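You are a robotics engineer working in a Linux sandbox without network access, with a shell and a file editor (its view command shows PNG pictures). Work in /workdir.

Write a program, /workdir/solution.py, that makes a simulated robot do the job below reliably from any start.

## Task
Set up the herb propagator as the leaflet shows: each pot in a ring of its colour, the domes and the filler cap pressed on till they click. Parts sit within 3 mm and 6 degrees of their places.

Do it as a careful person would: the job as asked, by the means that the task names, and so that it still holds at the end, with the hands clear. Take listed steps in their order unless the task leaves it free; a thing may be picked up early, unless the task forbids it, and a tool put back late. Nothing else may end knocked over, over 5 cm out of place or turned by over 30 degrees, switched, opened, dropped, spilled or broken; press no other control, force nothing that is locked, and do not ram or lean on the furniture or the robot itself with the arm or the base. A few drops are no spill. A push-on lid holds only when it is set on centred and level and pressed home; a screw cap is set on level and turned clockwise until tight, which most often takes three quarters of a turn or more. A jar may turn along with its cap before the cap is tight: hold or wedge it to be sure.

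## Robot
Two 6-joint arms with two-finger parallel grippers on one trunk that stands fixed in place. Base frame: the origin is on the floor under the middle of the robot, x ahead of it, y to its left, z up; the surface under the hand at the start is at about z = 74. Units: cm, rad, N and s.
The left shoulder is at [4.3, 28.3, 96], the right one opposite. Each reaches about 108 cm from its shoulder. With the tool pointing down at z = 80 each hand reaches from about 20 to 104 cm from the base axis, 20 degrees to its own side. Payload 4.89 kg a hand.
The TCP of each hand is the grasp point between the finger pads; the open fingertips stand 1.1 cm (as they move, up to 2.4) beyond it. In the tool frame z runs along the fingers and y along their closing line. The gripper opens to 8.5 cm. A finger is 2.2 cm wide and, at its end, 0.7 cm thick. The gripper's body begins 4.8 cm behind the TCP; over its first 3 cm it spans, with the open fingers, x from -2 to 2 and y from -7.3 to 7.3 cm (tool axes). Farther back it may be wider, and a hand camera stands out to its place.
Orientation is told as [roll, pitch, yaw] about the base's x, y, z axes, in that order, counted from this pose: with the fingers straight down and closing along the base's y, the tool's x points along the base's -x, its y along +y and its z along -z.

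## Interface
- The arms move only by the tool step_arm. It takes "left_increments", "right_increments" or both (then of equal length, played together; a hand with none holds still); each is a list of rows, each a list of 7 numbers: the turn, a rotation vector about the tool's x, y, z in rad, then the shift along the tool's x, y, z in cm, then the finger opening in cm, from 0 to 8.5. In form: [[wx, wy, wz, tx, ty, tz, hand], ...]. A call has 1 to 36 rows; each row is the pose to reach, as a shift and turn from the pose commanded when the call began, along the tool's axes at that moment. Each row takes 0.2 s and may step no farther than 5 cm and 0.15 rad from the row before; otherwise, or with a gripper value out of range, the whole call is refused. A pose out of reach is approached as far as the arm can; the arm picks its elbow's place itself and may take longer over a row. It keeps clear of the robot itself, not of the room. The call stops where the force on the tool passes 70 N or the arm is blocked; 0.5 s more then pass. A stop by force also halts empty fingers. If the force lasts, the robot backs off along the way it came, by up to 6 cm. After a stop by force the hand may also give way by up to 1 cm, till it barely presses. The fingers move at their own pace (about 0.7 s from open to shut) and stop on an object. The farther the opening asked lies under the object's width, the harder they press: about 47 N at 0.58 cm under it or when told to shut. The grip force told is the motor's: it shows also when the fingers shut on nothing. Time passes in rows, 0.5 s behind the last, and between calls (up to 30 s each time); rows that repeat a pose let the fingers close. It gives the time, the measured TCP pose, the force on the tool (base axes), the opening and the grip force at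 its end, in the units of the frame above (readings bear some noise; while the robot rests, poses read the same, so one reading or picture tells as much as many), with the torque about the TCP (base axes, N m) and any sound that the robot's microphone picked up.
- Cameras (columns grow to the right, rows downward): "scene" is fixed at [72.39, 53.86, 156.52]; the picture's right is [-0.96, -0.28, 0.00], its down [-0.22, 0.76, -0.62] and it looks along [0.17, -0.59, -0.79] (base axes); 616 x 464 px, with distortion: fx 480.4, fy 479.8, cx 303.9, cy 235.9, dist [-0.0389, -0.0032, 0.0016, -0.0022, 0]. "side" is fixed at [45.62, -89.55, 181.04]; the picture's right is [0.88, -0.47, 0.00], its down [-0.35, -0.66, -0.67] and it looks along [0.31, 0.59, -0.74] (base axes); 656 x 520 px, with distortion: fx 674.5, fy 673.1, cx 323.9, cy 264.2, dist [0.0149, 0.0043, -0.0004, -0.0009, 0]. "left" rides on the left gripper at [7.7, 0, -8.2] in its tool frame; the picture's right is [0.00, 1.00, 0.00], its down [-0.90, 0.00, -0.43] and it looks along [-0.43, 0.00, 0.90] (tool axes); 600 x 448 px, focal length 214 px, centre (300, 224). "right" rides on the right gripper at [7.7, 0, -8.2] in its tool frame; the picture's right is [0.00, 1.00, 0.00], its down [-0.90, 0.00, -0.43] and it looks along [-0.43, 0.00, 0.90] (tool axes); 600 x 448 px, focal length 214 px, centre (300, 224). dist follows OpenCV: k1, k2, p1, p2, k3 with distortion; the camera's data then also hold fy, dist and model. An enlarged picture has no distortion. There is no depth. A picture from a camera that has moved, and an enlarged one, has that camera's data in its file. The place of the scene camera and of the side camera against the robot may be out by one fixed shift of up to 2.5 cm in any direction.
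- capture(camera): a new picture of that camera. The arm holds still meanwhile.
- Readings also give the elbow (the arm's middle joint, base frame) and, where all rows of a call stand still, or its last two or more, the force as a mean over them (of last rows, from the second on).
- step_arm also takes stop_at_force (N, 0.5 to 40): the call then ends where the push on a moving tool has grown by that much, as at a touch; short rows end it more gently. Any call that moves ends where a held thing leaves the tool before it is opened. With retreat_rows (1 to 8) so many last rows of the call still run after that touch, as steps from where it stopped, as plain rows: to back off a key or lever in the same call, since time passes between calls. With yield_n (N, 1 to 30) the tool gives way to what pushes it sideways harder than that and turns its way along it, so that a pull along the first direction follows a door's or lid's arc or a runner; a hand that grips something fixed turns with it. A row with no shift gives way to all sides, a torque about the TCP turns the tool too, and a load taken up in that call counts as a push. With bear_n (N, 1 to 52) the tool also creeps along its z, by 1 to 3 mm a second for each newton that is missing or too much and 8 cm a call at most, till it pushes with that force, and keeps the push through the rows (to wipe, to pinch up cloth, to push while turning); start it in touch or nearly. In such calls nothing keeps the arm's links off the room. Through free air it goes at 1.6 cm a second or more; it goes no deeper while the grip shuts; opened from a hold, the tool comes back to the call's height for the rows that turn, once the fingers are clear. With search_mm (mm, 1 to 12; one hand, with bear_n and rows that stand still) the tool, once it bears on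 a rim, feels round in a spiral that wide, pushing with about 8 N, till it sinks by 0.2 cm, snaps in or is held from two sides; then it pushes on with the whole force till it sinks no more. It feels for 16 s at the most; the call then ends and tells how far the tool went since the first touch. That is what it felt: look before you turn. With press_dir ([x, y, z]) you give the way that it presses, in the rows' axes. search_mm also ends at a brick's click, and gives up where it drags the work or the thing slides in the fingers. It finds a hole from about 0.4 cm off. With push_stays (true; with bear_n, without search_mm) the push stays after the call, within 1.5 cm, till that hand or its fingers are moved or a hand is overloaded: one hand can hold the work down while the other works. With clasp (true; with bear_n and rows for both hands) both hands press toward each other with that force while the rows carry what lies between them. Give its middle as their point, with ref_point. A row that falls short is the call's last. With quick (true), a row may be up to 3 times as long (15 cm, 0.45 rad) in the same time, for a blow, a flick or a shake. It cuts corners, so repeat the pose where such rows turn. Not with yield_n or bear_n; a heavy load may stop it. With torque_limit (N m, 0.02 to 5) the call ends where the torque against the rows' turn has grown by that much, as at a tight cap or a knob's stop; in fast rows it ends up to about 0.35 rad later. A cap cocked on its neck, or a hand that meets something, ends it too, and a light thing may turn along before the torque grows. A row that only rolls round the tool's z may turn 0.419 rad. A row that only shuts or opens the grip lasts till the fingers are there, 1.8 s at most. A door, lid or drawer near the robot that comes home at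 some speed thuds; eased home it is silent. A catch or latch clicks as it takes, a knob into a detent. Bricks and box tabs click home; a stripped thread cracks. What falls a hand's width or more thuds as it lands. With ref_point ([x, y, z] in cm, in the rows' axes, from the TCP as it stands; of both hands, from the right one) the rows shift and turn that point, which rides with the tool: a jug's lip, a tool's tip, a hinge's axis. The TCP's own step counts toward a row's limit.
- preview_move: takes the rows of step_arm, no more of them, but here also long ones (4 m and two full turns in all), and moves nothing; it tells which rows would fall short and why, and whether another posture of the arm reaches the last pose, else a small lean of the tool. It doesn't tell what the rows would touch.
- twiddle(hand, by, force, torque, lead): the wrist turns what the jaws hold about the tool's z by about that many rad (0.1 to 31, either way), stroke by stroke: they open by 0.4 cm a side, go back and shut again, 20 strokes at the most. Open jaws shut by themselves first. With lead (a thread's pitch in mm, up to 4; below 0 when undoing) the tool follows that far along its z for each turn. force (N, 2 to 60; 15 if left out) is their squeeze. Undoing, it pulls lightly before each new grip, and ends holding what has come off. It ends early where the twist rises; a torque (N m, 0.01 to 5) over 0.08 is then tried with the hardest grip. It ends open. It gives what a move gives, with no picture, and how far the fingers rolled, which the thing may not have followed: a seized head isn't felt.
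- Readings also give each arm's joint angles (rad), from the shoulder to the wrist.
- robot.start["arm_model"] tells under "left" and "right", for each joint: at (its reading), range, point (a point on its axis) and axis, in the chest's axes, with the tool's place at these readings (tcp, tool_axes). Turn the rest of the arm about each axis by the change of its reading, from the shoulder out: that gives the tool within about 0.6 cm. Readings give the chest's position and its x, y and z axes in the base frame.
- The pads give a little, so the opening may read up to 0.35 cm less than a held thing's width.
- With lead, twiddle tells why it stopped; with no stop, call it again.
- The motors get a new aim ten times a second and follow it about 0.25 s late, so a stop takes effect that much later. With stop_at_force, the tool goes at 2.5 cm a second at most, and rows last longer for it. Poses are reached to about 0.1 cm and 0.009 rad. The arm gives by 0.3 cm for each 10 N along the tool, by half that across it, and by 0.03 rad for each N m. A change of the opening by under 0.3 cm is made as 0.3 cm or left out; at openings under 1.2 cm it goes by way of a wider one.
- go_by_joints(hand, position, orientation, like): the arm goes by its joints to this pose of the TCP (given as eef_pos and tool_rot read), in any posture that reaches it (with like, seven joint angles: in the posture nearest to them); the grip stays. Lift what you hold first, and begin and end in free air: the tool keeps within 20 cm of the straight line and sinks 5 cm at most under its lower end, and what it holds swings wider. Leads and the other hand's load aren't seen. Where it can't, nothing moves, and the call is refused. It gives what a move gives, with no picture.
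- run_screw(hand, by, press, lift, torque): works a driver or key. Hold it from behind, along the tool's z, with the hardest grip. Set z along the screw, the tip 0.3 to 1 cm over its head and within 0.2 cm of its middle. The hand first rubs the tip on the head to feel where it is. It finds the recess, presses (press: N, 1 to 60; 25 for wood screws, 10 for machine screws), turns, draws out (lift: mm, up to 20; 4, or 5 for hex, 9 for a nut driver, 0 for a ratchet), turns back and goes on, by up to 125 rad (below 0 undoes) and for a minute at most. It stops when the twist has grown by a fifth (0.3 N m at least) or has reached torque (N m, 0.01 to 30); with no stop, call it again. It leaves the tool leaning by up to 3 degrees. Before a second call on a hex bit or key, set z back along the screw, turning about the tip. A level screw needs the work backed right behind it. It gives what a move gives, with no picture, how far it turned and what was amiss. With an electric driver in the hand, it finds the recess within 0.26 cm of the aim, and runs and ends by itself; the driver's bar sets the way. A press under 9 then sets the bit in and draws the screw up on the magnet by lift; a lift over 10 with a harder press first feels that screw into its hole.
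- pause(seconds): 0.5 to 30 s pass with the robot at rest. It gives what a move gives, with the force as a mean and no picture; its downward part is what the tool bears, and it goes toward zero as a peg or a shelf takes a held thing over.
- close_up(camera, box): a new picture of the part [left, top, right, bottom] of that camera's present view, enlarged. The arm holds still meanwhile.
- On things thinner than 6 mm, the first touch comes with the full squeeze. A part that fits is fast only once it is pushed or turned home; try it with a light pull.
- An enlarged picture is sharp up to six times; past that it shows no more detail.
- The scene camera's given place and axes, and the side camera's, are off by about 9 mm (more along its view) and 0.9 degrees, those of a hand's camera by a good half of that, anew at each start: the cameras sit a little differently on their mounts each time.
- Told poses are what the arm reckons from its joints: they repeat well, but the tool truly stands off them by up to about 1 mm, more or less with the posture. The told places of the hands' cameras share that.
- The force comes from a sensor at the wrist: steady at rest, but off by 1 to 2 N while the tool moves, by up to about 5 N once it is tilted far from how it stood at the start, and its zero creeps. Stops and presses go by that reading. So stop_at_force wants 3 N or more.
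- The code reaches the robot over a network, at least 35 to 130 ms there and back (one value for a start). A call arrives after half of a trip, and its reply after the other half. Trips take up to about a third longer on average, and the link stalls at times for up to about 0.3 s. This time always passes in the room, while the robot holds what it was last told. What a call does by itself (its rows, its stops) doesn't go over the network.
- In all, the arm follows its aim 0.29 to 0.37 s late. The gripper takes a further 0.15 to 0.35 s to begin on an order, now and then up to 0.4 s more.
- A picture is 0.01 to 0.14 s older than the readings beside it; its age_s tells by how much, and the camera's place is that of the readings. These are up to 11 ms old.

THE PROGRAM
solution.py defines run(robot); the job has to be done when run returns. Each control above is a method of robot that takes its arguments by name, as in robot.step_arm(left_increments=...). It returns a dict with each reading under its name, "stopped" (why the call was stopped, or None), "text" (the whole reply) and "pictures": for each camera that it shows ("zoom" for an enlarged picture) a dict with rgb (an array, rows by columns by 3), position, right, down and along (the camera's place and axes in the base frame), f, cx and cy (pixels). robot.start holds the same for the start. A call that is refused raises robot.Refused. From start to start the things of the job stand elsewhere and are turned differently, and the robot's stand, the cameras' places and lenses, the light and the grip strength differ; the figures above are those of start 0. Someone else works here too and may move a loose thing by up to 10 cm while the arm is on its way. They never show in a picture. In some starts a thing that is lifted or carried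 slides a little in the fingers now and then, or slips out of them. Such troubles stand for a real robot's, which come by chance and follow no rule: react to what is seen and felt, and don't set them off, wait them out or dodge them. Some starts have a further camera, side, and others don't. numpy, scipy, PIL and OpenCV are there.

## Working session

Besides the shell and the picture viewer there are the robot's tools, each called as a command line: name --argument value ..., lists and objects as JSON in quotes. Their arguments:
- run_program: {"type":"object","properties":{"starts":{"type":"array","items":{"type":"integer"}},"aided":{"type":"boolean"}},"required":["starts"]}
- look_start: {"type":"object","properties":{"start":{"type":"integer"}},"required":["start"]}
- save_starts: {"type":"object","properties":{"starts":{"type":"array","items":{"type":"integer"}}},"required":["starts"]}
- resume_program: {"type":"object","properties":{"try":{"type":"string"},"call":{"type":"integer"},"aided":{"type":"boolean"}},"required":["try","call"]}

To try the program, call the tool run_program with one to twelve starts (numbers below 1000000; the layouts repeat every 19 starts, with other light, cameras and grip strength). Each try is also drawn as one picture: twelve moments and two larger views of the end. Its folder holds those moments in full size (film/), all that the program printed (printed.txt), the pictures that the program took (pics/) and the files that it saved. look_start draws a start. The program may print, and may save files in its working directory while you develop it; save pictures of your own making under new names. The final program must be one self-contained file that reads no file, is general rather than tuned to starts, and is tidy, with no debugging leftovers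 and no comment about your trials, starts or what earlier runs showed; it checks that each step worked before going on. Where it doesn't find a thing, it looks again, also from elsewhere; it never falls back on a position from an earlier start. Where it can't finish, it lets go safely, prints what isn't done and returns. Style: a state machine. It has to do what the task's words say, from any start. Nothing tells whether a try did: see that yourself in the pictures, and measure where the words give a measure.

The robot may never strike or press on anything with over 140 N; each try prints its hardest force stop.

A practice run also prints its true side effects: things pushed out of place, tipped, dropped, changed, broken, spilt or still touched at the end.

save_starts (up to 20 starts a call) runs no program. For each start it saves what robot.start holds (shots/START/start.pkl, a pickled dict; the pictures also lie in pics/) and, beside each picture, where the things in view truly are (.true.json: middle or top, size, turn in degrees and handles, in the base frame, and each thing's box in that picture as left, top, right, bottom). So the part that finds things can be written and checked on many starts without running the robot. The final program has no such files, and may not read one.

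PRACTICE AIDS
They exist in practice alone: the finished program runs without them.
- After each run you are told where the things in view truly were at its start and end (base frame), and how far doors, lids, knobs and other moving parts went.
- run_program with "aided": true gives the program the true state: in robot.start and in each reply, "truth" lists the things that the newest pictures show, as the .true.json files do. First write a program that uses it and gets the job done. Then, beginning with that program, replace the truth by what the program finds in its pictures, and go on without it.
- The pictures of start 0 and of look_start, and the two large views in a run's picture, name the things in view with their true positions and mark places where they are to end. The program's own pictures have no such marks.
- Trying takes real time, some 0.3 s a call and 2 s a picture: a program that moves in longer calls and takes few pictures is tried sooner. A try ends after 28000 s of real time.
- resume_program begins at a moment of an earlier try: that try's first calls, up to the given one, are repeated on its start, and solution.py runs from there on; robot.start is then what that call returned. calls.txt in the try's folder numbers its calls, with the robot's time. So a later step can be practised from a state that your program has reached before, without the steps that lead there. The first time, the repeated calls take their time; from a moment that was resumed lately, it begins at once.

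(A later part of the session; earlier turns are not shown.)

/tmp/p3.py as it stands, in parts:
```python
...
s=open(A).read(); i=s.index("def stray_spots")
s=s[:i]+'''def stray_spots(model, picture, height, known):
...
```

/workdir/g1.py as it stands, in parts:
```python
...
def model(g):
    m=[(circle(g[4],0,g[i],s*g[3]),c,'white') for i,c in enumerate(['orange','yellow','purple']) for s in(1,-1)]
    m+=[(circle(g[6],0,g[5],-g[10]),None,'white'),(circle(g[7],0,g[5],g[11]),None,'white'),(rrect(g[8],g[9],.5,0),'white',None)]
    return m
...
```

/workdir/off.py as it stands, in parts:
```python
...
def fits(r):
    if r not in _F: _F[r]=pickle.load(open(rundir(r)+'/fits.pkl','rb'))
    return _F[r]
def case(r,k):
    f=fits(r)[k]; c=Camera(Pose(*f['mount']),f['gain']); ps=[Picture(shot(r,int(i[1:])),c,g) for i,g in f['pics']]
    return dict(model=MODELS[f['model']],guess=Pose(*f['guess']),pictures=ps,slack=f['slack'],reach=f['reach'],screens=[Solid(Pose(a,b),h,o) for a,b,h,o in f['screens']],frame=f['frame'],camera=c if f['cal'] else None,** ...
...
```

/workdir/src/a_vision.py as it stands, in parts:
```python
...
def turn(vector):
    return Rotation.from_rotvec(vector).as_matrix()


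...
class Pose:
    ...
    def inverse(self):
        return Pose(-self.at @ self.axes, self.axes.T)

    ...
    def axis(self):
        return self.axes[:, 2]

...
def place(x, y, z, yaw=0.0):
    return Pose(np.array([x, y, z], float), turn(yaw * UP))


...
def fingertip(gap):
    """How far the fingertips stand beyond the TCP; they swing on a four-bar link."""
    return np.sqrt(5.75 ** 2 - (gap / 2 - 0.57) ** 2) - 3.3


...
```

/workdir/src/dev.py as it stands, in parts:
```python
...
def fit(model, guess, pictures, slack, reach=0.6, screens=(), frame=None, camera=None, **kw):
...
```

```bash
cd /workdir && sed -n 310,600p src/c_job.py
```

```text
            return [Pose(spot) for spot in self.free_spots()[:3] if part.slack is UPRIGHT]
        inward = unit((self.nearest_arm(part.middle).base - part.middle) * [1, 1, 0])
        poses = [part.pose.shifted(8 * turn(angle * UP) @ inward) for angle in (0, 0.5, -0.5, 1, -1)]
        return [pose for pose in poses
                if all(solid.distance(pose.point(DECK.surface(1.0))).min() > 0.5 for solid in self.obstacles(part))]

    def on_the_deck(self, part):
        return (np.abs(self.base.local(part.middle)[:2]) < [15, 8]).all()

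    def blocked(self, seat, part):
        """Whether another loose part lies on a place in the deck."""
        spot = self.base.point(seat.pose.at)
        return any(flat_distance(other.middle, spot) < 4.5 for other in self.loose if other is not part)

    # ------------------------------------------------------------ getting about

    @property
    def ready_arms(self):
        """The arms whose cameras are calibrated, the one at work first."""
        return [arm for arm in (self.arm, self.other(self.arm)) if arm.camera.calibrated]

    def other(self, arm):
        return self.arms[arm is self.arms[0]]

    def take_arm(self, arm):
        """Send the other arm to its rest if it is in the way."""
        self.arm = self.other(arm)
        if np.linalg.norm(self.arm.pose.at - self.arm.rest_pose().at) > 2:
            self.travel(self.arm.rest_pose())
        self.arm = arm

    def nearest_arm(self, spot, head_start=0.0):
        return min(self.ready_arms, key=lambda arm: flat_distance(spot, arm.base) - head_start * (arm is self.arm))

    def take_arm_for(self, spot):
        self.take_arm(self.nearest_arm(spot, 8.0))

    def travel(self, goal, opening=None):
        """Go up, across above everything near the way, and gently down."""
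        arm, start = self.arm, self.arm.pose
        points = hand_points(arm.gap // 1, arm.gap // 1)
        if self.held:
            points = np.vstack([points, self.held.point(self.seat.model.points)])
        way = np.linspace(start.at, goal.at, 30)
        span = 18 if self.held and self.seat.model is DECK else 10
        near = [solid for solid in self.obstacles() if flat_distance(way, solid.pose.at).min() < span + solid.half[0]]
        height = max([solid.top for solid in near] + [self.table + 7]) + HOVER
        up, over = (pose.shifted(max(height - pose.point(points)[:, 2].min(), 0) * UP) for pose in (start, goal))
        if up.at[2] > start.at[2] + 0.3 and not arm.move(up, step=2.5):
            return False
        if over.at[2] < goal.at[2] + 0.3:
            return arm.move(goal, opening=opening)
        return arm.move(over, opening=opening) and arm.move(goal, step=1.0, stop_at_force=15)

    def view(self, target, distance=30.0, turned=-2.7, pitch=0.4, roll=0.0, enlarge=None):
        self.travel(self.arm.vantage(target, distance, turned, pitch, roll), FULLY_OPEN)
        return self.arm.look(enlarge)

    def search_views(self, arms):
        for x, y in SEARCH_SPOTS:
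            for arm in arms:
                self.take_arm(arm)
                yield self.view(np.array([x, y * arm.sign, self.table]), 32.0)

    def hunting_views(self):
        """Views from where a part was lost, then from all over the table."""
        for spot in self.lost_at:
            self.take_arm_for(spot)
            yield self.view(spot)
        yield from self.search_views(self.ready_arms)

    def calibrate(self, deck):
        """Fit the hand camera's place together with the deck's; False if the pictures disagree."""
        camera = self.arm.camera
        pictures = [self.view(deck.at, 25.0, *angles) for angles in CALIBRATION_VIEWS]
        found = fit(DECK, deck, pictures, (2, 2, 0.1, 0.01, 0.01, 0.1), 2.0, camera=camera)
        camera.calibrated = found.score > 0.85
        if not camera.calibrated:
            camera.mount = CAMERA_MOUNT
            return False
        camera.gain = np.mean([white_gain(picture, found.pose) for picture in pictures], axis=0)
        if self.deck_is_in:
            self.base = found.pose
        else:
            self.loose, self.table = [Part(DECK, found.pose)], found.pose.at[2] - DECK_THICKNESS - TRAY_HEIGHT
        self.unread += pictures
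        return True

    def hover_over(self, model, pose, tool):
        """The tool's pose lifted till the fingertips are clear above the part."""
        top = max(pose.point(model.points)[:, 2].max(), self.table + 6)
        return tool.shifted((top + HOVER - tool.point(hand_points(model.width, model.width))[:, 2].min()) * UP)

    def let_go(self):
        arm, model = self.arm, self.seat.model
        self.part, self.held = Part(model, arm.pose @ self.held), None
        arm.grip(model.width + FINGER_PLAY)
        arm.rise(self.hover_over(model, self.part.pose, arm.pose).at[2] - arm.pose.at[2])

    def take_hold(self, pose):
        """Shut the fingers on the part at that pose; its pose in them, or None if they missed it."""
        arm, model = self.arm, self.seat.model
        arm.grip(model.width - model.squeeze)
        if not arm.holds(model):
            arm.grip(model.width + FINGER_PLAY)
            return None
        held = arm.pose.inverse() @ pose
        return held.shifted([0, -held.point([model.grip_x, 0, model.band[0]])[1], 0])

    def seat_tool(self):
        """Where the tool has to be for the held part to be home."""
        return self.base @ self.seat.target @ self.grip.spin @ self.held.inverse()

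    # ------------------------------------------------------------ planning

    def part_site(self, part, *without):
        lowest = part.pose.point(part.model.edges)[:, 2].min()
        floor = np.clip(lowest - 0.25, self.table - 0.1, self.floor) if part.pose.lean > 0.5 else self.floor
        return Site(part.pose, self.obstacles(*without), floor, self.failed(part))

    def seat_site(self, seat, part):
        goal = (self.base @ seat.target).shifted(0.6 * UP * (seat.model in POTS.values()))
        if seat is self.seats[0]:
            return Site(goal, [], self.floor, allowed=CAMERA_BEYOND_DECK)
        return Site(goal, self.obstacles(part, seat.under), self.floor, raking=bool(seat.rakes))

    def plan(self, part, seat):
        """The best way to bring a part to a place, by one hand or else by both; None if there is none."""
        arms, start, goal = self.ready_arms, self.part_site(part), self.seat_site(seat, part)
        grips = [grip for arm in arms if (grip := plan_grip(arm, part.model, start, goal))]
        if part.pose.lean > 0.5 and len(arms) == 2 and not any(grip.cost < 3 for grip in grips):
            point = np.array([self.base.at[0] - 15, 0, self.table + 19])
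            ways = [plan_hand_over(*pair, part.model, start, goal, point) for pair in (arms, arms[::-1])]
            grips += filter(None, ways)
        grips.sort(key=lambda grip: grip.cost + 0.15 * (grip.arm is not self.arm) + bool(grip.next_grip))
        return grips[0] if grips else None

    def settle_on(self, part, seat):
        """Make it the next task to bring a part to a place; False if there is no way to."""
        grip = len(self.failed(part)) < MOST_FAILURES and self.plan(part, seat)
        if grip:
            self.part, self.seat, self.grip = part, seat, grip
        return bool(grip)

    def set_aside(self, part, pose):
        return self.settle_on(part, Seat(part.model, "aside", self.base.inverse() @ pose))

    # ------------------------------------------------------------ states: finding things

    def find_deck(self):
        for picture in self.search_views(self.arms):
            self.arm.camera.gain = white_gain(picture)
            found = locate(DECK, picture, self.floor + DECK_THICKNESS)
            if found:
                self.arm.camera.gain = white_gain(picture, found.pose)
                if self.calibrate(place(*found.pose.at[:2], self.floor + DECK_THICKNESS, found.pose.yaw)):
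                    return self.find_trough
        return self.finish

    def find_trough(self):
        height = self.table + LEDGE_HEIGHT
        for y in (0, 25, -25):
            found = locate(TROUGH, self.view(np.array([82, y, self.table]), 32.0), height, lambda pose: self.standing())
            if found:
                guess = place(*found.pose.at[:2], height, found.pose.yaw)
                pictures = [self.view(guess.at, 22.0, *angles, enlarge=guess.point(TROUGH.points))
                            for angles in ((-2.8, 0.25), (-2.3, 0.3))]
                found = fit(TROUGH, guess, pictures, (1, 1, 0.01, 0.0003, 0.0003, 0.05), 1.0, self.standing())
                if found.score > SURE_FIT:
                    self.base = found.pose
                    return self.choose
        return self.choose if self.base else self.finish

    def calibrate_other(self):
        self.take_arm(next(arm for arm in self.arms if not arm.camera.calibrated))
        for distance in (28.0, 36.0, 32.0):
            picture = self.view(self.base.at, distance)
            self.arm.camera.gain = white_gain(picture)
            found = fit(DECK, self.base, [picture], (2, 2, 0.6, 0.01, 0.01, 0.1), 2.0)
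            if found.score < GOOD_FIT:
                found = locate(DECK, picture, self.base.at[2])
            if found:
                self.arm.camera.gain = white_gain(picture, found.pose)
                if self.calibrate(place(*found.pose.at[:2], self.base.at[2], found.pose.yaw)):
                    return self.choose
        return self.finish

    def choose(self):
        """Decide what is next: to clear up a doubt, to press, to look for parts or to fetch one."""
        self.rounds += 1
        if self.rounds > MOST_ROUNDS:
            return self.finish
        while self.unread:
            self.note_parts(self.unread.pop(0))
        self.clues = [(model, spot) for model, spot in self.clues if self.missing(model) > 0]
        if self.clues:
            return self.examine
        seats = self.present_step
        if not seats:
            return self.finish if self.inspected or not self.deck_is_in else self.inspect
        if self.deck_is_in and not all(arm.camera.calibrated for arm in self.arms):
            return self.calibrate_other
        self.seat = next((seat for seat in seats if seat.filled), None)
        if self.seat:
            return self.press
        return self.search if self.wanted and not self.searches else self.pick

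    def pick(self):
        """Pick the nearest part of the present step, the farthest place for it and the way to hold it."""
        def shoulder(part):
            return min((arm.base for arm in self.arms), key=lambda base: flat_distance(part.middle, base))

        def urgency(part):
            return len(self.failed(part)), not self.on_the_deck(part), flat_distance(part.middle, shoulder(part))

        seats = self.present_step
        parts = sorted((part for part in self.loose if any(seat.model is part.model for seat in seats)), key=urgency)
        for part in parts:
            for seat in sorted(seats, key=lambda seat: -flat_distance(self.base.point(seat.pose.at), shoulder(part))):
                if seat.model is part.model and not self.blocked(seat, part) and self.settle_on(part, seat):
                    return self.approach
        if self.wanted and self.searches < MOST_SEARCHES:
            return self.hunt
        for self.part in sorted(parts, key=lambda part: part.pose.lean < 0.5):
            if len(self.failed(self.part)) <= MOST_FAILURES:
                return self.relay
        for seat in seats:
            seat.tries = MOST_TRIES
        self.searches = 0
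        return self.choose

    def search(self):
        """Look over the table till every part of the present step is seen standing."""
        self.searches += 1
        for picture in self.search_views(self.ready_arms):
            self.note_parts(picture)
            if not self.wanted:
                return self.choose
        return self.hunt

    def hunt(self):
        """Look for a missing part's colour where nothing is known to be, and for parts that were knocked."""
        self.searches += 1
        for picture in self.hunting_views():
            if flat_distance(picture.eye.at, self.base.at) < 20:
                self.measure_base(picture)
            tiles = self.arm.tiles()
            for part in list(self.loose):
                if any(flat_distance(part.middle, spot) < 18 for spot in self.lost_at):
                    found = fit(part.model, part.pose, tiles, STANDING, screens=self.obstacles(part))
                    moved = found.score < GOOD_FIT or flat_distance(found.pose.at, part.pose.at) > 0.7
                    if moved and found.seen.sum() > 30:
                        self.doubt(part)
            known = self.look_alikes() + self.holes()
            for model in self.wanted:
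                spots = [spot for tile in tiles for spot in stray_spots(model, tile, self.table + 2.5, known)]
                new = [spot for _, spot in sorted(spots, key=lambda spot: -spot[0])
                       if not any(flat_distance(spot, old) < 4 for old in self.dead_ends)]
                self.clues[:0] = [(model, spot) for spot in new[:4]]
            if self.clues:
                break
        self.lost_at = []
        return self.choose

    def examine(self):
        """Look at a spot from three sides to find how a part lies there, if one does."""
        model, spot = self.clues.pop(0)
        if any(flat_distance(spot, old) < 2 for old in self.dead_ends):
            return self.choose
        self.take_arm_for(spot)
        distance, around = (30.0, None) if model is DECK else (22.0, spot + 7 * np.vstack([np.eye(3), -np.eye(3)]))
        pictures = [self.view(spot, distance, *angles, enlarge=around) for angles in THREE_SIDES]
        if self.deck_is_in and flat_distance(spot, self.base.at) < 17:
            self.measure_base(self.arm.look())
        pose = self.resting_pose(model, spot, pictures)
        if pose is None:
            self.dead_ends.append(spot)
        elif not self.note_seated(model, pose):
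            self.add_part(Part(model, pose))
        return self.choose

    # ------------------------------------------------------------ states: moving a part

    def approach(self):
        """Hover over the part and see that it, and what is round it, still stand where they did."""
        part, model = self.part, self.part.model
        self.take_arm(self.grip.arm)
        if not self.travel(self.hover_over(model, part.pose, part.pose @ self.grip.tool), model.width + FINGER_PLAY):
            self.travel(self.arm.rest_pose())
            return self.give_up_grip
        if self.note_parts(self.arm.look()):
```

```bash
cd /workdir && cat src/b_arm.py
```

```text
# ---------------------------------------------------------------- the arms

SIDE_OFFSET, WRIST_LINK, WRIST_TO_TCP, WRIST_RADIUS = 13.4, 10.0, 24.2, 4.6
FULL_STRETCH, ROLL_LIMIT = 81.6, 2.92
FULLY_OPEN = 8.5
MOST_ROWS = 36
STAND_OFF = 7.0


@dataclass
class Posture:
    """How an arm stands for a tool pose; joints are points along its wrist."""
    heading: float
    stretch: float
    roll: float
    joints: np.ndarray


class Arm:
    def __init__(self, robot, side):
        self.robot, self.side = robot, side
        self.base = np.add(robot.start["chest position"], robot.start["arm_model"][side]["point"][0])
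        self.sign = np.sign(self.base[1])
        shot = robot.start["pictures"][side]
        self.focal, self.picture_size = shot["f"], np.array(shot["rgb"].shape[1::-1])
        self.camera = Camera()
        self.reading = robot.start
        self.opening = FULLY_OPEN
        self.clicked = False

    @property
    def pose(self):
        return Pose(np.array(self.reading[self.side + "_eef_pos"]), tool_axes(self.reading[self.side + "_tool_rot"]))

    @property
    def force(self):
        return np.array(self.reading[self.side + "_ft_force"])

    @property
    def gap(self):
        return self.reading[self.side + "_finger_gap"]

    def holds(self, model):
        return abs(self.gap - model.width) < 0.45 and self.reading[self.side + "_grip_force"] > 4

    def posture(self, pose):
        outer = pose.at - WRIST_TO_TCP * pose.axis
        x, y, _ = outer - self.base
        heading = np.arctan2(y, x) + self.sign * np.arcsin(SIDE_OFFSET / max(np.hypot(x, y), SIDE_OFFSET))
        across = np.array([-np.sin(heading), np.cos(heading), 0.0])
        link = unit(np.cross(pose.axis, across))
        inner = outer - WRIST_LINK * link
        stretch = np.sqrt(((inner - self.base) ** 2).sum() - SIDE_OFFSET ** 2)
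        joints = [outer, inner, inner - 2.4 * link] + [inner + self.sign * k * across for k in (6, 12, 17)]
        return Posture(heading, stretch, np.arctan2(link @ pose.axes[:, 1], -link @ pose.axes[:, 0]), np.array(joints))

    def angles(self, pose):
        """The tool's tilt about the base's x and y, and its spin counted the way round that the wrist can go."""
        posture, across = self.posture(pose), np.cross(pose.axis, UP)
        tilt = across * np.arccos(np.clip(-pose.axis[2], -1, 1)) / (np.linalg.norm(across) + 1e-12)
        spin, expected = Pose(pose.at, turn(-tilt) @ pose.axes @ TOOL_DOWN).yaw, posture.heading - posture.roll
        return np.array([tilt[0], tilt[1], expected + wrap(spin - expected)])

    def leg(self, start, goal, step):
        """The poses of a straight move that starts and ends gently."""
        first, last = self.angles(start), self.angles(goal)
        angle = np.linalg.norm((last - first)[:2]) + abs((last - first)[2])
        length = max(np.linalg.norm(goal.at - start.at) / step, angle / 0.145)
        steps = np.r_[0.5, np.ones(max(int(np.ceil(length)) - 1, 0)), 0.5]
        return [Pose(start.at + share * (goal.at - start.at), tilted_axes(*(first + share * (last - first))))
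                for share in np.cumsum(steps) / steps.sum()]

    def play(self, rows, **options):
        try:
            self.reading = self.robot.step_arm(**{self.side + "_increments": np.array(rows).tolist()}, **options)
        except self.robot.Refused:
            return False
        self.clicked |= bool(re.search("heard.*(snap|click)", self.reading["text"]))
        return not self.reading["stopped"]

    def move(self, *goals, opening=None, step=4.5, **options):
        """Go through the goals in turn; False if the hand was stopped on the way."""
        self.opening = self.opening if opening is None else opening
        while goals:
            start = self.pose
            legs = [self.leg(a, b, step) for a, b in zip((start, *goals), goals)]
            path = sum(legs, [])[:MOST_ROWS]
            rows = [[*turn_vector(start.axes.T @ pose.axes), *start.local(pose.at), self.opening] for pose in path]
            if not self.play(rows, **options):
                return False
            if np.linalg.norm(self.pose.at - path[-1].at) > 1.5:
                return False
            goals = goals[(np.cumsum([len(leg) for leg in legs]) <= MOST_ROWS).sum():]
        return True

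    def feel(self, *goals):
        """Go slowly and stop at a touch."""
        return self.move(*goals, step=0.45, stop_at_force=5)

    def rise(self, height):
        return self.move(self.pose.shifted(height * UP), step=2.5)

    def draw_back(self):
        return self.move(self.pose.shifted(-STAND_OFF * self.pose.axis), step=2.5)

    def grip(self, opening):
        self.opening = opening
        self.play([[0, 0, 0, 0, 0, 0, opening]])

    def look(self, points=None):
        """A picture from the hand, enlarged round the points if any are given."""
        if points is None:
            return Picture(self.robot.capture(camera=self.side)["pictures"][self.side], self.camera, self.gap)
        size = self.picture_size
        ahead = (self.pose @ self.camera.mount).local(points)
        uv = size / 2 + self.focal * ahead[:, :2] / np.maximum(ahead[:, 2:], 1)
        half = size / 2 * np.clip(((np.ptp(uv, axis=0) + 24) / size).max(), 1 / 6, 1)
        return self.close_up(np.clip((uv.min(0) + uv.max(0)) / 2, half, size - half), half)

    def tiles(self):
        """The view beyond the fingers, in pieces that show twice the detail."""
        size = self.picture_size
        return [self.close_up(size * [x, y], size / 4) for x in (0.26, 0.74) for y in (0.26, 0.6)]

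    def close_up(self, middle, half):
        box = np.round(np.r_[middle - half, middle + half]).astype(int).tolist()
        return Picture(self.robot.close_up(camera=self.side, box=box)["pictures"]["zoom"], self.camera, self.gap)

    def vantage(self, target, distance, turned, pitch, roll=0.0):
        """A pose whose camera sees the target beyond the fingers, drawn in till it is within reach."""
        outward = unit((target - self.base) * [1, 1, 0])
        axes = tool_axes([roll, pitch, np.arctan2(outward[1], outward[0]) + 0.17 * self.sign + turned])
        sight = axes @ CAMERA_MOUNT.axes @ unit(np.array([0, -0.15, 1]))
        pose = Pose(target - distance * sight - axes @ CAMERA_MOUNT.at, axes)
        pose.at[2] = max(pose.at[2], TABLE_ABOUT + 17)
        while self.posture(pose).stretch > FULL_STRETCH - 2:
            pose = pose.shifted(-outward)
        return pose

    def rest_pose(self):
        turned = np.clip(-self.posture(self.pose).roll, -2.6, 2.6)
        return Pose(self.base + [48, 6 * self.sign, 9], tool_axes([0, 0, 0.4 * self.sign + turned]))


# ---------------------------------------------------------------- planning grips

SPINS = [place(0, 0, 0, spin) for spin in np.radians(np.arange(0, 360, 5))]
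CAMERA_BEYOND_DECK = np.array([abs(spin.yaw + np.pi / 2) < 0.45 for spin in SPINS])
PITCHES = (0.2, 0.3, 0.4, 0.5, 0.6, 0.7, 0.8, 0.9, 1.0)
FINGER_PLAY = 1.3
LEAST_ROOM, AMPLE_ROOM = 0.2, 1.3
TURN_COST, SLANT_COST, REPEAT_COST = 0.08, 0.4, 1.5
NUDGE, RAKE_STROKE, RAKE_LIFT = 5.0, 10.0, 2.5
EASY_REACH, FAR_OFF = 90.0, 102.0


def hand_solids(width, opening):
    """The hand as it closes from an opening on a part's width."""
    fingers = [solid.placed(place(0, 0, fingertip(width) - fingertip(opening))) for solid in finger_solids(opening)]
    camera = block(4.0, 4.0, -3.6, 0.6).placed(Pose(CAMERA_MOUNT.at, turn([0, -CAMERA_SLANT, 0])))
    return fingers + [camera, block(2.4, 3.6, -13.2, -8.6, x=-4.8), cylinder(WRIST_RADIUS, -20, -12)]


@lru_cache
def hand_points(width, opening):
    return np.vstack([solid.surface(0.55 if solid.half.min() < 0.5 else 1.2) for solid in hand_solids(width, opening)])


def pinch(model, pitch):
    """The tool's pose on a part's axis, the pads as far down their band as they may go."""
    axes = tool_axes([0, pitch, 0])
    height = model.band[0] + min(PAD_HALF_WIDTH * abs(np.sin(pitch)), 0.3 * np.ptp(model.band))
    return Pose(height * UP - fingertip(model.width) * axes[:, 2], axes)


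@dataclass
class Site:
    """A part's pose with what is round it and under it.

    failed holds the tool's axes in the grips that failed there, allowed the spins that may be used.
    A rake is reached for farther and flatter, and is held so that its load can't swing it in the pads.
    """
    pose: Pose
    obstacles: list
    floor: float
    failed: tuple = ()
    allowed: np.ndarray = True
    raking: bool = False


def spin_costs(arm, anchor, tool, points, site):
    """For each spin of the tool about the anchor's axis: its cost in room, reach and slant, and the wrist's roll."""
    lift, most_slant = (RAKE_LIFT, 1.35) if site.raking else (10.0, 1.05)
    poses = [anchor @ spin @ tool for spin in SPINS]
    postures = [arm.posture(pose) for pose in poses]
    rolls = np.array([posture.roll for posture in postures])
    stretch = np.array([max(posture.stretch, arm.posture(pose.shifted(lift * UP)).stretch)
                        for pose, posture in zip(poses, postures)])
    slant = np.array([np.pi - pose.lean for pose in poses])
    closing = np.array([pose.axes[:, 1] for pose in poses])
    square = np.abs(closing @ anchor.axes[:, 0]) > 0.9 if site.raking else np.abs(closing @ UP) < 0.35
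    within_reach = (np.abs(rolls) < ROLL_LIMIT) & (stretch < FULL_STRETCH - 0.4)
    usable = np.flatnonzero(within_reach & (slant < most_slant) & square & site.allowed)
    costs = np.full(len(SPINS), np.inf)
    if len(usable):
        cloud = np.array([np.vstack([poses[k].point(points), postures[k].joints]) for k in usable])
        girth = np.r_[np.zeros(len(points)), np.full(cloud.shape[1] - len(points), WRIST_RADIUS)]
        lowest = (cloud[..., 2] - girth).min(0)
        room = [(cloud[..., 2] - girth).min(1) - site.floor]
        for solid in site.obstacles:
            low = lowest < solid.top + AMPLE_ROOM
            if low.any():
                room.append((solid.distance(cloud[:, low]) - girth[low]).min(1))
        tight = (np.maximum(AMPLE_ROOM - np.array(room), 0) ** 2).sum(0) + 0.3 * ramp(stretch[usable], 78, FULL_STRETCH)
        costs[usable] = np.where(np.min(room, axis=0) > LEAST_ROOM, tight + SLANT_COST * slant[usable], np.inf)
    for axes in site.failed:
        costs += [REPEAT_COST * (np.trace(axes.T @ pose.axes) > 2.85) for pose in poses]
    return costs, rolls


@dataclass
class Grip:
    """tool is the hand's pose in the part's frame, spin the turn that the part is given for its place.

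    With next_grip, the part is brought to the meeting pose and handed to the other arm.
    """
    arm: Arm
    tool: Pose
    spin: Pose
    cost: float
    next_grip: "Grip" = None
    meeting: Pose = None


def plan_grip(arm, model, start, goal):
    """The roomiest way for an arm to take a part from one site to another, or None."""
    points, handle = hand_points(model.width, model.width + FINGER_PLAY), place(model.grip_x, 0, 0)
    roll_now, best = arm.posture(arm.pose).roll, None
    for pitch in PITCHES + tuple(-pitch for pitch in PITCHES if max(start.pose.lean, goal.pose.lean) > 0.5):
        if best and best.cost < SLANT_COST * (abs(pitch) + abs(start.pose.lean - abs(pitch))):
            continue
        tool = pinch(model, pitch)
        taking, take_rolls = spin_costs(arm, start.pose @ handle, tool, points, start)
        if np.isinf(taking).all():
            continue
        putting, put_rolls = spin_costs(arm, goal.pose @ handle, tool, points, goal)
        total = 0.3 * (pitch < 0) + (taking + TURN_COST * np.abs(take_rolls - roll_now))[:, None] + putting
        total += TURN_COST * np.abs(take_rolls[:, None] - put_rolls)
        if model is DECK:
            total[~np.eye(len(SPINS), dtype=bool)] = np.inf
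        take, put = np.unravel_index(total.argmin(), total.shape)
        if total[take, put] < (best.cost if best else np.inf):
            best = Grip(arm, handle @ SPINS[take] @ tool, SPINS[put] @ SPINS[take].inverse(), total[take, put])
    return best


def waist_grips(arm, model, start):
    """The ways in which an arm can lift a fallen part by its waist, roomiest first."""
    points, grips = hand_points(model.width, model.width + FINGER_PLAY), []
    deepest = np.clip(start.pose.point(model.waist * UP)[2] - start.floor - 1.2, 0.25, 0.9)
    for pitch in np.outer(np.arange(1.2, 3.0, 0.2), [1, -1]).ravel():
        axes = tool_axes([0, pitch, 0])
        by_the_rim = (-0.4,) if model is DOME and abs(pitch) > 2.1 else ()
        for beyond in dict.fromkeys((deepest, 0.25, *by_the_rim)):
            tool = Pose(model.waist * UP + (beyond - fingertip(model.width)) * axes[:, 2], axes)
            costs = spin_costs(arm, start.pose, tool, points, start)[0] + 0.6 * abs(pitch) + 2 * (deepest - beyond)
            if np.isfinite(costs.min()):
                grips.append(Grip(arm, SPINS[costs.argmin()] @ tool, SPINS[0], costs.min()))
                break
    return sorted(grips, key=lambda grip: grip.cost)


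def meeting_pose(giver, giving, taking, point):
    """The part's pose at which two tools reach down to it in a V, each from its own side."""
    down, across = unit(giving.axis + taking.axis), unit(giving.axis - taking.axis)
    axes = np.diag([giver.sign, -giver.sign, -1]) @ np.array([np.cross(across, down), across, down])
    return Pose(point - axes @ taking.at, axes)


def plan_hand_over(giver, taker, model, start, goal, point):
    """A way for one arm to lift a fallen part and for the other to take it over at a point, or None."""
    opening = model.width + FINGER_PLAY
    points = hand_points(model.width, opening)
    front = points[points[:, 2] > -12]
    for grip in waist_grips(giver, model, start)[:4]:
        hand = [solid.placed(grip.tool) for solid in hand_solids(model.width, opening)]
        options = []
        for pitch in PITCHES[:7]:
            tool = pinch(model, pitch)
            putting = spin_costs(taker, goal.pose, tool, points, goal)[0]
            for spin in SPINS[::2] if np.isfinite(putting.min()) else ():
                taking = spin @ tool
                between = np.arccos(taking.axis @ grip.tool.axis)
                if not 1.0 < between < 2.6:
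                    continue
                meeting = meeting_pose(giver, grip.tool, taking, point)
                roll = max(abs(giver.posture(meeting @ grip.tool).roll), abs(taker.posture(meeting @ taking).roll))
                parting = [0 * UP] + [way * k for way in (grip.tool.axis, -taking.axis) for k in (1.5, 3.0)]
                cloud = np.vstack([taking.point(front) + shift for shift in parting])
                room = min(solid.distance(cloud).min() for solid in hand)
                if room > 0.5 and roll < ROLL_LIMIT - 0.3:
                    cost = grip.cost + putting.min() + 2 * max(AMPLE_ROOM - room, 0) ** 2 + 0.3 * between
                    second = Grip(taker, taking, SPINS[putting.argmin()] @ spin.inverse(), cost)
                    options.append(Grip(giver, grip.tool, grip.spin, cost, second, meeting))
        if options:
            return min(options, key=lambda option: option.cost)
    return None


def poke(pitch):
    """The tool's pose with the lower edge of the shut fingertips at the origin."""
    axes = tool_axes([0, pitch, 0])
    return Pose(-axes @ [0.25 - PAD_HALF_WIDTH, 0, fingertip(0)], axes)


def plan_press(arm, site):
    """The tool's pose for pressing down on a site, or None."""
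    roll_now, options = arm.posture(arm.pose).roll, []
    for pitch in PITCHES[:6]:
        costs, rolls = spin_costs(arm, site.pose, poke(pitch), hand_points(0, 0), site)
        costs += 1.1 * pitch + 0.15 * np.abs(rolls - roll_now)
        options.append((costs.min(), site.pose @ SPINS[costs.argmin()] @ poke(pitch)))
    cost, pose = min(options, key=lambda option: option[0])
    return pose if np.isfinite(cost) else None


def plan_nudge(arm, model, site):
    """The tool's pose and the shift with which to push a part somewhere roomier and nearer, or None."""
    surface, middle = site.pose.point(model.surface(1.0)), model.middle(site.pose)
    beside = Site(site.pose, site.obstacles + model.placed(site.pose), site.floor, site.failed)
    height, options = max(site.floor, surface[:, 2].min()) + 0.6, []
    for way in lathe((1, 0), count=24):
        behind = ((middle - surface) @ way).max() + 1.8
        start, shift = Pose(np.r_[(middle - behind * way)[:2], height]), (NUDGE + 1) * way
        before, after = (max(flat_distance(spot, arm.base), EASY_REACH) for spot in (middle, middle + shift))
        if after > before + 0.3 or middle[0] + shift[0] < WORK_AREA[0, 0, 0] + 8:
            continue
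        room = [min(solid.distance(surface + k * way).min() for solid in site.obstacles) for k in (1.5, 3.0, NUDGE)]
        for pitch in (0.2, 0.5, 0.8, 1.0) if min(room) > -0.2 else ():
            costs = spin_costs(arm, start, poke(pitch), hand_points(0, 0), beside)[0]
            if np.isfinite(costs.min()):
                costs += spin_costs(arm, start.shifted(shift), poke(pitch), hand_points(0, 0), site)[0]
            if np.isfinite(costs.min()):
                cost = 0.3 * costs.min() - min(np.mean(room), 3) + 0.4 * after
                options.append((cost, start @ SPINS[costs.argmin()] @ poke(pitch), shift))
                break
    return min(options, key=lambda option: option[0])[1:] if options else None


def hook_poses(model, site, inward):
    """The float's poses, deepest first, in which it slopes down over a lying part."""
    edges, middle = site.pose.point(model.edges), model.middle(site.pose)
    lengthwise = unit(site.pose.axis * [1, 1, 0])
    for way in [way for way, least in ((lengthwise, 0.6), (inward, -0.6)) if lengthwise @ inward > least]:
        for slope, beyond in ((0.9, 4.0), (0.9, 3.0), (0.7, 3.0), (0.7, 2.3), (0.55, 1.9)):
            axis, across = unit(way + slope * UP), np.cross(UP, way)
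            rod = Pose(middle - beyond * way + 4 * UP, np.column_stack([np.cross(across, axis), across, axis]))
            while rod.at[2] > site.floor + 0.7 and all(s.distance(edges).min() > 0.1 for s in FLOAT.placed(rod)):
                rod = rod.shifted(-0.05 * UP)
            yield rod


def sweep_poses(model, site, inward):
    """The float's poses, most crosswise first, in which it lies beside a part that won't just roll away from it."""
    surface, middle, axis = site.pose.point(model.surface(1.0)), model.middle(site.pose), site.pose.axis
    for angle in np.outer((0.6, 0.8, 0.95, 1.1, 1.2, 1.3), (1, -1)).ravel():
        way, along = turn(angle * UP) @ inward, turn((angle - np.sign(angle) * np.pi / 2) * UP) @ inward
        rolling = np.cross(UP, axis) * np.sign(np.cross(UP, axis) @ way) - 1.7 * axis[2] * axis
        if not lies(site.pose) or rolling @ inward > 0.2:
            behind, rod = ((middle - surface) @ way).max() + 0.9, unit(along + 0.3 * UP)
            foot = np.r_[(middle - behind * way - 1.3 * along)[:2], site.floor + 0.7]
            yield Pose(foot, np.column_stack([way, np.cross(rod, way), rod]))


def lies(pose):
    return abs(pose.axis[2]) < 0.5


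def rake_stroke(arm, rod, middle):
    """A stroke goes level, toward the float's x, and no farther than it takes to bring a part within reach."""
    way, inward = unit(rod.axes[:, 0] * [1, 1, 0]), unit((arm.base - middle) * [1, 1, 0])
    return way * np.clip((flat_distance(middle, arm.base) - FAR_OFF) / (way @ inward), NUDGE, RAKE_STROKE)


def rake_poses(arm, model, site):
    """The float's poses, the best first, from which a stroke draws a part nearer and past nothing else."""
    surface, middle = site.pose.point(model.surface(1.0)), model.middle(site.pose)
    inward = unit((arm.base - middle) * [1, 1, 0])
    for rod in (*(hook_poses(model, site, inward) if lies(site.pose) else ()), *sweep_poses(model, site, inward)):
        path = surface + np.linspace(0.2, 1, 5)[:, None, None] * rake_stroke(arm, rod, middle)
        if all(solid.distance(path).min() > 0 for solid in site.obstacles):
            yield rod
```

```bash
cd /workdir && cat src/dev.py && cat > /tmp/sw.py <<'EOF'
exec(open('/workdir/off.py').read())
for r,k in (('38_13',123),('38_8',279)):
    c=case(r,k); pic=c['pictures'][0]; model=c['model']
    held=pic.tool.inverse()@c['guess']
    f0=fit(**c); h=pic.tool.inverse()@f0.pose
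    print(r,k,'first',round(f0.score,2),f0.matched.sum(),h.at,np.degrees(np.arccos(h.axis@held.axis)))
    pads = place(0, 0, fingertip(model.width) - 0.7)
    for swing in (-0.4,-0.2,-0.1,0,0.1,0.2,0.4):
        for slide in (0,-0.7):
            g=pads @ Pose(slide * held.axis, turn([0, swing, 0])) @ pads.inverse() @ held
            f=fit(model,pic.tool@g,[pic],c['slack'],1.0,frame=c['frame']); h=pic.tool.inverse()@f.pose
            print('  ',swing,slide,round(f.score,2),f.matched.sum(),f.seen.sum(),h.at,round(np.degrees(np.arccos(min(1,h.axis@held.axis))),1))
EOF
python /tmp/sw.py
```

```text
# ================================================================ dev only
import pickle as _pk, time as _t, traceback as _tb, json as _js
np.set_printoptions(precision=2, suppress=True, linewidth=200)
def tool_angles(axes): return Rotation.from_matrix(axes @ TOOL_DOWN).as_euler("xyz")
_LOG = open("log.txt", "w")
def _log(*a):
    print(*a, file=_LOG); _LOG.flush()
_D = dict(call=0, pic=0, fits=[], truth=None, t0=_t.time(), time=0.0, quiet=False)

class _Robot:
    def __init__(s, r): s.r, s.start, s.Refused = r, r.start, r.Refused
    def __getattr__(s, name):
        f = getattr(s.r, name)
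        def g(**kw):
            o = f(**kw); _D["call"] += 1; _D["time"] = o.get("time", _D["time"])
            if "truth" in o and o["truth"]: _D["truth"] = o["truth"]
            for k, p in (o.get("pictures") or {}).items(): p["id"] = "p%d" % _D["pic"]; _D["pic"] += 1
            if name == "step_arm":
                h = "left" if "left_increments" in kw else "right"
                extra = [l.replace("hand out of reach, approached as far as the arm can", "OOR").replace("the force on the tool changed by as much as was asked", "touch")[:70] for l in o["text"].split("\n") if not l.startswith(("left_", "right_", "chest", "time", "left joints", "right joints"))]
                _log("   #%d %.0fs %s %drows" % (_D["call"], o["time"], h[0], len(kw[h + "_increments"])), np.array(o[h + "_eef_pos"]), np.array(o[h + "_tool_rot"]), "F", o[h + "_ft_force"], "gap", o[h + "_finger_gap"], o[h + "_grip_force"], extra or "")
            return o
        return g

_pinit = Picture.__init__
def _pi(s, shot, camera, gap):
    _pinit(s, shot, camera, gap); s.id, s.gap = shot.get("id"), gap
Picture.__init__ = _pi

def _sol(x): return (x.pose.at, x.pose.axes, x.half, x.is_round)
_fit = fit
def fit(model, guess, pictures, slack, reach=0.6, screens=(), frame=None, camera=None, **kw):
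    c = pictures[0].camera; m0 = c.mount
    r = _fit(model, guess, pictures, slack, reach, screens, frame, camera, **kw)
    tr = ""
    if _D["truth"]:
        key = model.name.split()[0] if "pot" in model.name else model.name
        mid = r.pose.point([0, 0, {"deck": 1.05, "trough": -1.7, "dome": 2.4, "filler cap": 1.2, "gauge tube": 3.8, "float": 4.95}.get(model.name, 2.7)])
        ts = [t for t in _D["truth"] if key in t["name"]]
        if ts:
            t = min(ts, key=lambda t: np.linalg.norm(mid - t["centre"])); tr = "ERR %s tilt %s" % (mid - t["centre"], t["tilt"]) + (" yaw %s" % t["yaw"] if model in (DECK, TROUGH) else "")
    if _D.get("state") == "examine" and reach == 1.5: return r
    if r.score > 0.45 or not _D["quiet"]:
        _log("      fit%d %s %s s%.2f" % (len(_D["fits"]), model.name, pictures[-1].id, r.score), r.pose.at, "d", r.pose.at - guess.at, "ax(deg)", np.degrees(r.pose.axis[:2]).round(1), "yaw %.2f" % np.degrees(r.pose.yaw) if model in (DECK, TROUGH) else "%s/%s" % (r.matched.astype(int), r.seen.astype(int)), tr, ("mount %s" % (c.mount.at - CAMERA_MOUNT.at)) if camera else "")
        _D["fits"].append(dict(model=model.name, guess=(guess.at, guess.axes), pics=[(p.id, p.gap) for p in pictures], slack=slack, reach=reach, screens=[_sol(x) for x in screens], frame=frame, cal=camera is not None, mount=(m0.at, m0.axes), gain=c.gain, pose=(r.pose.at, r.pose.axes), score=r.score, truth=_D["truth"], kw=kw, state=_D.get("state"), quiet=_D["quiet"]))
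    return r

_np = Job.note_parts
def _note(s, *a, **k):
    _D["quiet"] = True; r = _np(s, *a, **k); _D["quiet"] = False
    if r: _log("      loose:", "; ".join("%s %s" % (p.model.name, p.pose.at.round(1)) for p in s.loose))
    return r
Job.note_parts = _note

_DROP = float("DROPS"); _rng = None; _dropped = set()
_carry = Job.carry
def carry(s):
    global _rng
    if _rng is None: _rng = np.random.default_rng(int(1000 * abs(s.base.at[0] + s.base.at[1])) % 100000)
    if _DROP == -4 and s.seat not in _dropped and s.seat in s.seats and _rng.random() < {TUBE: 1, FLOAT: 1, CAP: 0.5}.get(s.seat.model, 0):
        a = s.arm; p = a.pose; share = 0 if _rng.random() < 0.65 else _rng.uniform(0.05, 0.6); h = 12 if share else _rng.uniform(3, 12)
        a.rise(h); a.move(a.pose.shifted((s.seat_tool().at - p.at) * [1, 1, 0] * share + np.r_[_rng.normal(size=2) * 0.25, 0])); a.grip(s.seat.model.width + 1.0)
        _log("      FORCED DROP", s.seat.model.name, share, h); _D["drops"] = _D.get("drops", 0) + 1; _dropped.add(s.seat); return s.lost
    if _DROP == -4:
        for x in s.steps[2] + s.steps[3]: x.tries = MOST_TRIES
    far = _DROP == -1 and not _D.get("drops") and "pot" in s.seat.model.name and flat_distance(s.part.middle, s.arm.base) > 104
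    if far or s.seat in s.seats and s.seat not in _dropped and _rng.random() < _DROP * (0.3 if s.seat.model is DECK else 2 if "pot" in s.seat.model.name else 1):
        a = s.arm; m = s.seat.model; goal = s.seat_tool(); p = a.pose
        at = p.at + (goal.at - p.at) * [1, 1, 0] * _rng.uniform(0, 1) ** 2 * (0.2 if far else 0.8)
        tilt = turn(np.r_[_rng.normal(size=2), 0] * 0.35 * (m is not DECK))
        if (tilt @ p.axes)[2, 2] > -0.6: tilt = np.eye(3)
        s.travel(Pose(at + (7.5 + 2 * (m in (TUBE, FLOAT, CAP))) * UP, tilt @ p.axes)); a.grip(m.width + 1.5); _log("      FORCED DROP", m.name); _D["drops"] = _D.get("drops", 0) + 1
        _dropped.add(s.seat); return s.lost
    _dropped.add(s.seat)
    return _carry(s)
Job.carry = carry

_MOVE = float("MOVES"); _moved = set(); _mr = None
_ft = Job.find_trough
def find_trough(s):
    r = _ft(s)
    if _DROP == -5 and not _D.get("off"): _D["off"] = 1; d = 0.42 * turn(int(1e4 * s.base.at[0]) % 8 * np.pi / 4 * UP)[:, 0]; s.base = s.base.shifted(d); print("FORCED OFFSET", d)
    return r
Job.find_trough = find_trough
_pick = Job.pick
def pick(s):
    global _mr
    if _mr is None: _mr = np.random.default_rng(int(1000 * abs(s.base.at[0] - s.base.at[1])) % 100000)
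    key = sum(x.done for x in s.seats)
    if _MOVE and key not in _moved and _mr.random() < _MOVE * (2 if key == 0 else 1):
        c = [p for p in s.loose if any(x.model is p.model for x in s.present_step)]
        c.sort(key=lambda p: min(flat_distance(p.middle, a.base) for a in s.arms))
        for _ in range(40 if c else 0):
            p = c[0]; d = turn(_mr.uniform(0, 6.3) * UP)[:, 0] * _mr.uniform(2, 10); q = p.pose.shifted(d)
            if min(x.distance(q.point(p.model.surface(1.))).min() for x in s.obstacles(p)) > 1 and q.at[0] > 64:
                p.pose = q; _log("      FAKE MOVE", p.model.name, d); _D["moves"] = _D.get("moves", 0) + 1; break
    _moved.add(key)
    if _DROP == -3 and key < 2 and key not in _D.setdefault("aside", []):
        _D["aside"].append(key); p = next(p for p in s.loose if p.model is (DECK, CAP)[key])
        for d in ([[8.5, 0, 0], [7, 0, 0]], [[6, 3, 0], [4, 3, 0]])[key]:
            if s.set_aside(p, p.pose.shifted(np.array(d, float))): _log("      FORCED ASIDE", d); return s.approach
    pots = [p for p in s.loose if "pot" in p.model.name]
    if _DROP == -2 and not _D.get("raked") and len(pots) == 1 == len(s.present_step) and s.present_step[0].model is pots[0].model and flat_distance(pots[0].middle, s.arms[1].base) > 103 and s.plan(pots[0], s.present_step[0]):
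        global rake_poses
        _rp, k = rake_poses, int(_mr.integers(3, 10)); rake_poses = lambda *a: list(_rp(*a))[k:]
        _D["raked"] = 1; s.part = pots[0]; _log("      FORCED RAKE", k); r = s.fetch_rake(); rake_poses = _rp; return r
    if _DROP == -5 and len(pots) == 1 == len(s.present_step) and s.present_step[0].model is pots[0].model:
        p = pots[0]; b = s.arms[1].base; R = flat_distance(p.middle, b); out = unit((p.middle - b) * [1, 1, 0])
        psi = np.degrees(np.arctan2(np.cross(out, -p.pose.axis)[2], out @ -p.pose.axis)); now = "R%.1f psi%.0f lean%.0f" % (R, psi, np.degrees(p.pose.lean))
        if _D.get("phase") == "raked": print(_D["line"], "->", now, "GAIN %.1f" % ((_D["mid"] - p.middle) @ _D["out"]), "moved %.1f" % flat_distance(p.middle, _D["mid"])); _D["phase"] = None
        if _D.get("phase") == "laid" and lies(p.pose):
            _rp, k = rake_poses, int(_mr.choice([0, 1, 2, 3, 4, 0, 1, 2, 3, 4, 5, 6, 8])); rake_poses = lambda *a: list(_rp(*a))[k:]
            fake = _mr.choice([0, 0.6, 0.8, 0.9]) * -np.sign(psi); out = turn(fake * UP) @ out
            if fake: k %= 4; rake_poses = lambda a, *r: list(_rp(type("A", (), dict(base=p.middle - 100 * out)), *r))[k:]; now += " FAKE psi%.0f" % (psi - np.degrees(fake))
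            _D["out"] = out
            s.part, s.nudges = p, 0; globals()["FAR_OFF"] = min(R - 0.1, 101); r = s.fetch_rake(); rake_poses = _rp
            if r.__name__ == "approach":
                P = s.base @ s.seat.pose; w = unit(P.axes[:, 0] * [1, 1, 0])
                _D.update(phase="raked", R=R, mid=p.middle, line="%s %s a%.0f b%.1f s%.2f" % (now, "hook" if P.axis[2] > .4 else "side", np.degrees(np.arctan2(np.cross(-out, w)[2], -out @ w)), (p.middle - P.at) @ w, np.tan(np.pi / 2 - P.lean))); return r
        if _D.get("trials", 0) >= 6: return s.finish
        for R in np.arange(107, 96, -0.5):
            y = _mr.uniform(-46, -30); x = b[0] + np.sqrt(R * R - (y - b[1]) ** 2); h = np.arctan2(y - b[1], x - b[0]) + _mr.uniform(-0.7, 0.7)
            P = Pose(np.zeros(3), turn(h * UP) @ turn([0, -1.295, 0])); P = P.shifted(np.r_[(np.array([x, y, 0]) - p.model.middle(P))[:2], s.table + 0.45 - P.point(p.model.edges)[:, 2].min()])
            s.failures = []
            if s.set_aside(p, P) and not s.grip.next_grip: _D["phase"] = "laid"; _D["trials"] = _D.get("trials", 0) + 1; _log("      FORCED LAY"); return s.approach
        if not _D.get("stood") == _D.get("trials") and s.set_aside(p, Pose(np.array([95., -36, s.floor]))): _D["stood"] = _D.get("trials"); return s.approach
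        print("no lay"); return s.finish
    if _DROP > 0 and not _D.get("room"):
        for p in s.loose:
            S = p.pose.point(p.model.surface(1.0))
            if p.pose.lean > 0.5 and any(x.distance(S).min() < 3.4 for o in s.loose if o is not p and o.model not in (TUBE, FLOAT) for x in o.solids):
                _D["room"] = 1; s.part = p; _log("      FORCED ROOM"); return s.make_room
    return _pick(s)
Job.pick = pick

def _run(s):
    state = s.find_deck; seq = []
    while state:
        _log("== %s call %d t %.0f real %.0f" % (state.__name__, _D["call"], _D["time"], _t.time() - _D["t0"]), s.seat and (s.seat.model.name, s.seat.where, s.seat.tries))
        if state.__name__ == "approach": _log("      grip", s.grip.arm.side, "cost %.2f" % s.grip.cost, "pick", tool_angles((s.part.pose @ s.grip.tool).axes), "put", tool_angles((s.base @ s.seat.target @ s.grip.spin @ s.grip.tool).axes), s.part.pose.at, "lean %.0f" % np.degrees(s.part.pose.lean), "HANDOVER" * bool(s.grip.next_grip))
        if state.__name__ == "examine": _log("      clues", [(m.name, p.round(1).tolist()) for m, p in s.clues])
        seq.append(state.__name__); _D["state"] = state.__name__
        state = state()
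    print(" ".join("%s:%d" % (n, seq.count(n)) for n in dict.fromkeys(seq) if n not in ("find_deck", "find_trough", "calibrate_other", "finish", "choose", "pick", "release", "check_deck")), "drops", _D.get("drops", 0), "moves", _D.get("moves", 0), "sim %.0f real %.0f calls %d" % (_D["time"], _t.time() - _D["t0"], _D["call"]))
Job.run = _run

_main = run
def run(robot):
    try: _main(_Robot(robot))
    except Exception: _log(_tb.format_exc()); print(_tb.format_exc()[-700:])
    _pk.dump(_D["fits"], open("fits.pkl", "wb"))
38_13 123 first 0.68 43.0 [-3.07   0.172 10.382] 1.5133445600971382
   -0.4 0 0.78 42.0 48.0 [-6.559  0.106  8.397] 23.5
   -0.4 -0.7 0.72 39.0 48.0 [-6.858  0.09   8.736] 23.9
   -0.2 0 0.74 31.0 36.0 [-4.71   0.168  9.104] 11.5
   -0.2 -0.7 0.59 22.0 31.0 [-5.13   0.119  9.83 ] 11.5
   -0.1 0 0.9 57.0 57.0 [-3.939 -0.106  9.972] 4.4
   -0.1 -0.7 0.89 57.0 58.0 [-4.077 -0.109 10.212] 4.2
   0 0 0.9 57.0 57.0 [-3.976 -0.107 10.046] 4.3
   0 -0.7 0.91 58.0 58.0 [-4.113 -0.111 10.285] 4.1
   0.1 0 0.57 39.0 63.0 [-2.739  0.234 10.724] 4.5
   0.1 -0.7 0.54 37.0 62.0 [-2.942  0.226 11.136] 5.1
   0.2 0 0.28 18.0 59.0 [-1.586  0.174 10.897] 11.1
   0.2 -0.7 0.27 20.0 68.0 [-2.066  0.204 11.426] 10.8
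   0.4 0 0.38 20.0 46.0 [ 0.379  0.145 11.059] 22.8
   0.4 -0.7 0.41 22.0 48.0 [ 0.066  0.127 11.481] 22.9
38_8 279 first 0.7 44.0 [-3.998 -0.058 10.305] 1.233090512652573
   -0.4 0 0.4 23.0 51.0 [-6.952 -0.033  7.571] 22.9
   -0.4 -0.7 0.37 23.0 57.0 [-7.32  -0.032  8.082] 23.1
   -0.2 0 0.82 31.0 32.0 [-5.457  0.041  9.135] 10.0
   -0.2 -0.7 0.59 29.0 43.0 [-5.841  0.024  9.357] 11.2
   -0.1 0 0.84 32.0 32.0 [-4.877  0.024  9.579] 5.7
   -0.1 -0.7 0.84 32.0 32.0 [-5.007  0.023  9.75 ] 5.8
   0 0 0.7 44.0 57.0 [-4.001 -0.059 10.309] 1.2
   0 -0.7 0.71 49.0 63.0 [-4.32  -0.058 10.841] 1.8
   0.1 0 0.42 29.0 63.0 [-3.659 -0.041 10.633] 4.0
   0.1 -0.7 0.53 38.0 66.0 [-3.996 -0.065 11.213] 4.7
   0.2 0 0.21 15.0 65.0 [-2.412 -0.032 10.874] 11.0
   0.2 -0.7 0.31 23.0 69.0 [-3.098  0.013 11.062] 10.8
   0.4 0 0.25 14.0 49.0 [-0.459 -0.02  11.212] 22.8
   0.4 -0.7 0.24 14.0 52.0 [-0.853  0.018 11.706] 22.8
```

```bash
cd /workdir && cat > /tmp/sw2.py <<'EOF'
exec(open('/workdir/off.py').read())
import collections
for r in sorted(glob.glob('/workdir/runs/03[3-8]_start*'))+sorted(glob.glob('/workdir/runs/030_start*')):
    if not os.path.exists(r+'/fits.pkl'): continue
    name=os.path.basename(r).replace('_start','_').lstrip('0')
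    F=fits(name)
    L=[(k,f['state'],round(f['score'],2)) for k,f in enumerate(F) if f['model']=='float' and f['frame'] is not None and f['reach']==0.6]
    print(name,' '.join('%s:%s%.2f'%(k,s[:1],x) for k,s,x in L))
EOF
python /tmp/sw2.py
```

```text
33_40 277:a0.89
33_42 
33_46 228:a0.86
33_57 223:a0.88
33_61 242:a0.89
33_66 243:a0.85
34_41 77:a0.78
34_42 102:h0.93 104:a0.87 106:a0.88
34_43 105:a0.78
34_44 76:a0.84
34_45 141:a0.85
34_47 
36_1 103:r0.83 105:r0.85 135:r0.92 137:r0.51 177:r0.83 179:r0.19 219:r0.86 221:r0.85 251:r0.85 253:r0.54
36_13 119:r0.80 121:r0.62
36_16 103:r0.81 105:r0.32 145:r0.68 147:r0.36 187:r0.69 189:r0.34
36_8 116:r0.77 118:r0.35 158:r0.60 160:r0.25
37_1 102:r0.91 133:r0.92 164:r0.72 195:r0.92 226:r0.92 257:r0.89
37_13 
37_16 106:r0.79 137:r0.67 168:r0.86 199:r0.88 230:r0.69 261:r0.67
37_8 102:r0.57
38_1 109:r0.83 111:p0.91 142:r0.89 144:p0.92 175:r0.91 177:p0.90 208:r0.86 210:p0.91 241:r0.89 243:p0.90 274:r0.90 276:p0.91
38_13 121:r0.85 123:p0.68
38_16 115:r0.64 117:p0.91 148:r0.82 150:p0.91 181:r0.65 183:p0.90 214:r0.57 226:p0.54 267:r0.65 269:p0.91 300:r0.86 302:p0.91
38_18 116:r0.65 118:p0.91 149:r0.86 151:p0.91 182:r0.74 184:p0.87 215:r0.80 217:p0.81 248:r0.62 250:p0.88 281:r0.77 283:p0.90
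38_8 112:r0.66 114:p0.91 145:r0.61 147:p0.91 178:r0.67 180:p0.91 211:r0.61 213:p0.91 244:r0.74 246:p0.91 277:r0.66 279:p0.70
30_4811 206:a0.83
30_64 192:a0.85
30_65 214:a0.81
30_66 196:a0.88
30_67 203:a0.90
30_68 196:a0.89
30_69 192:a0.86
30_70 200:a0.84
30_71 195:a0.81
30_72 201:a0.85
30_777001 200:a0.80
30_90210 209:a0.82
```

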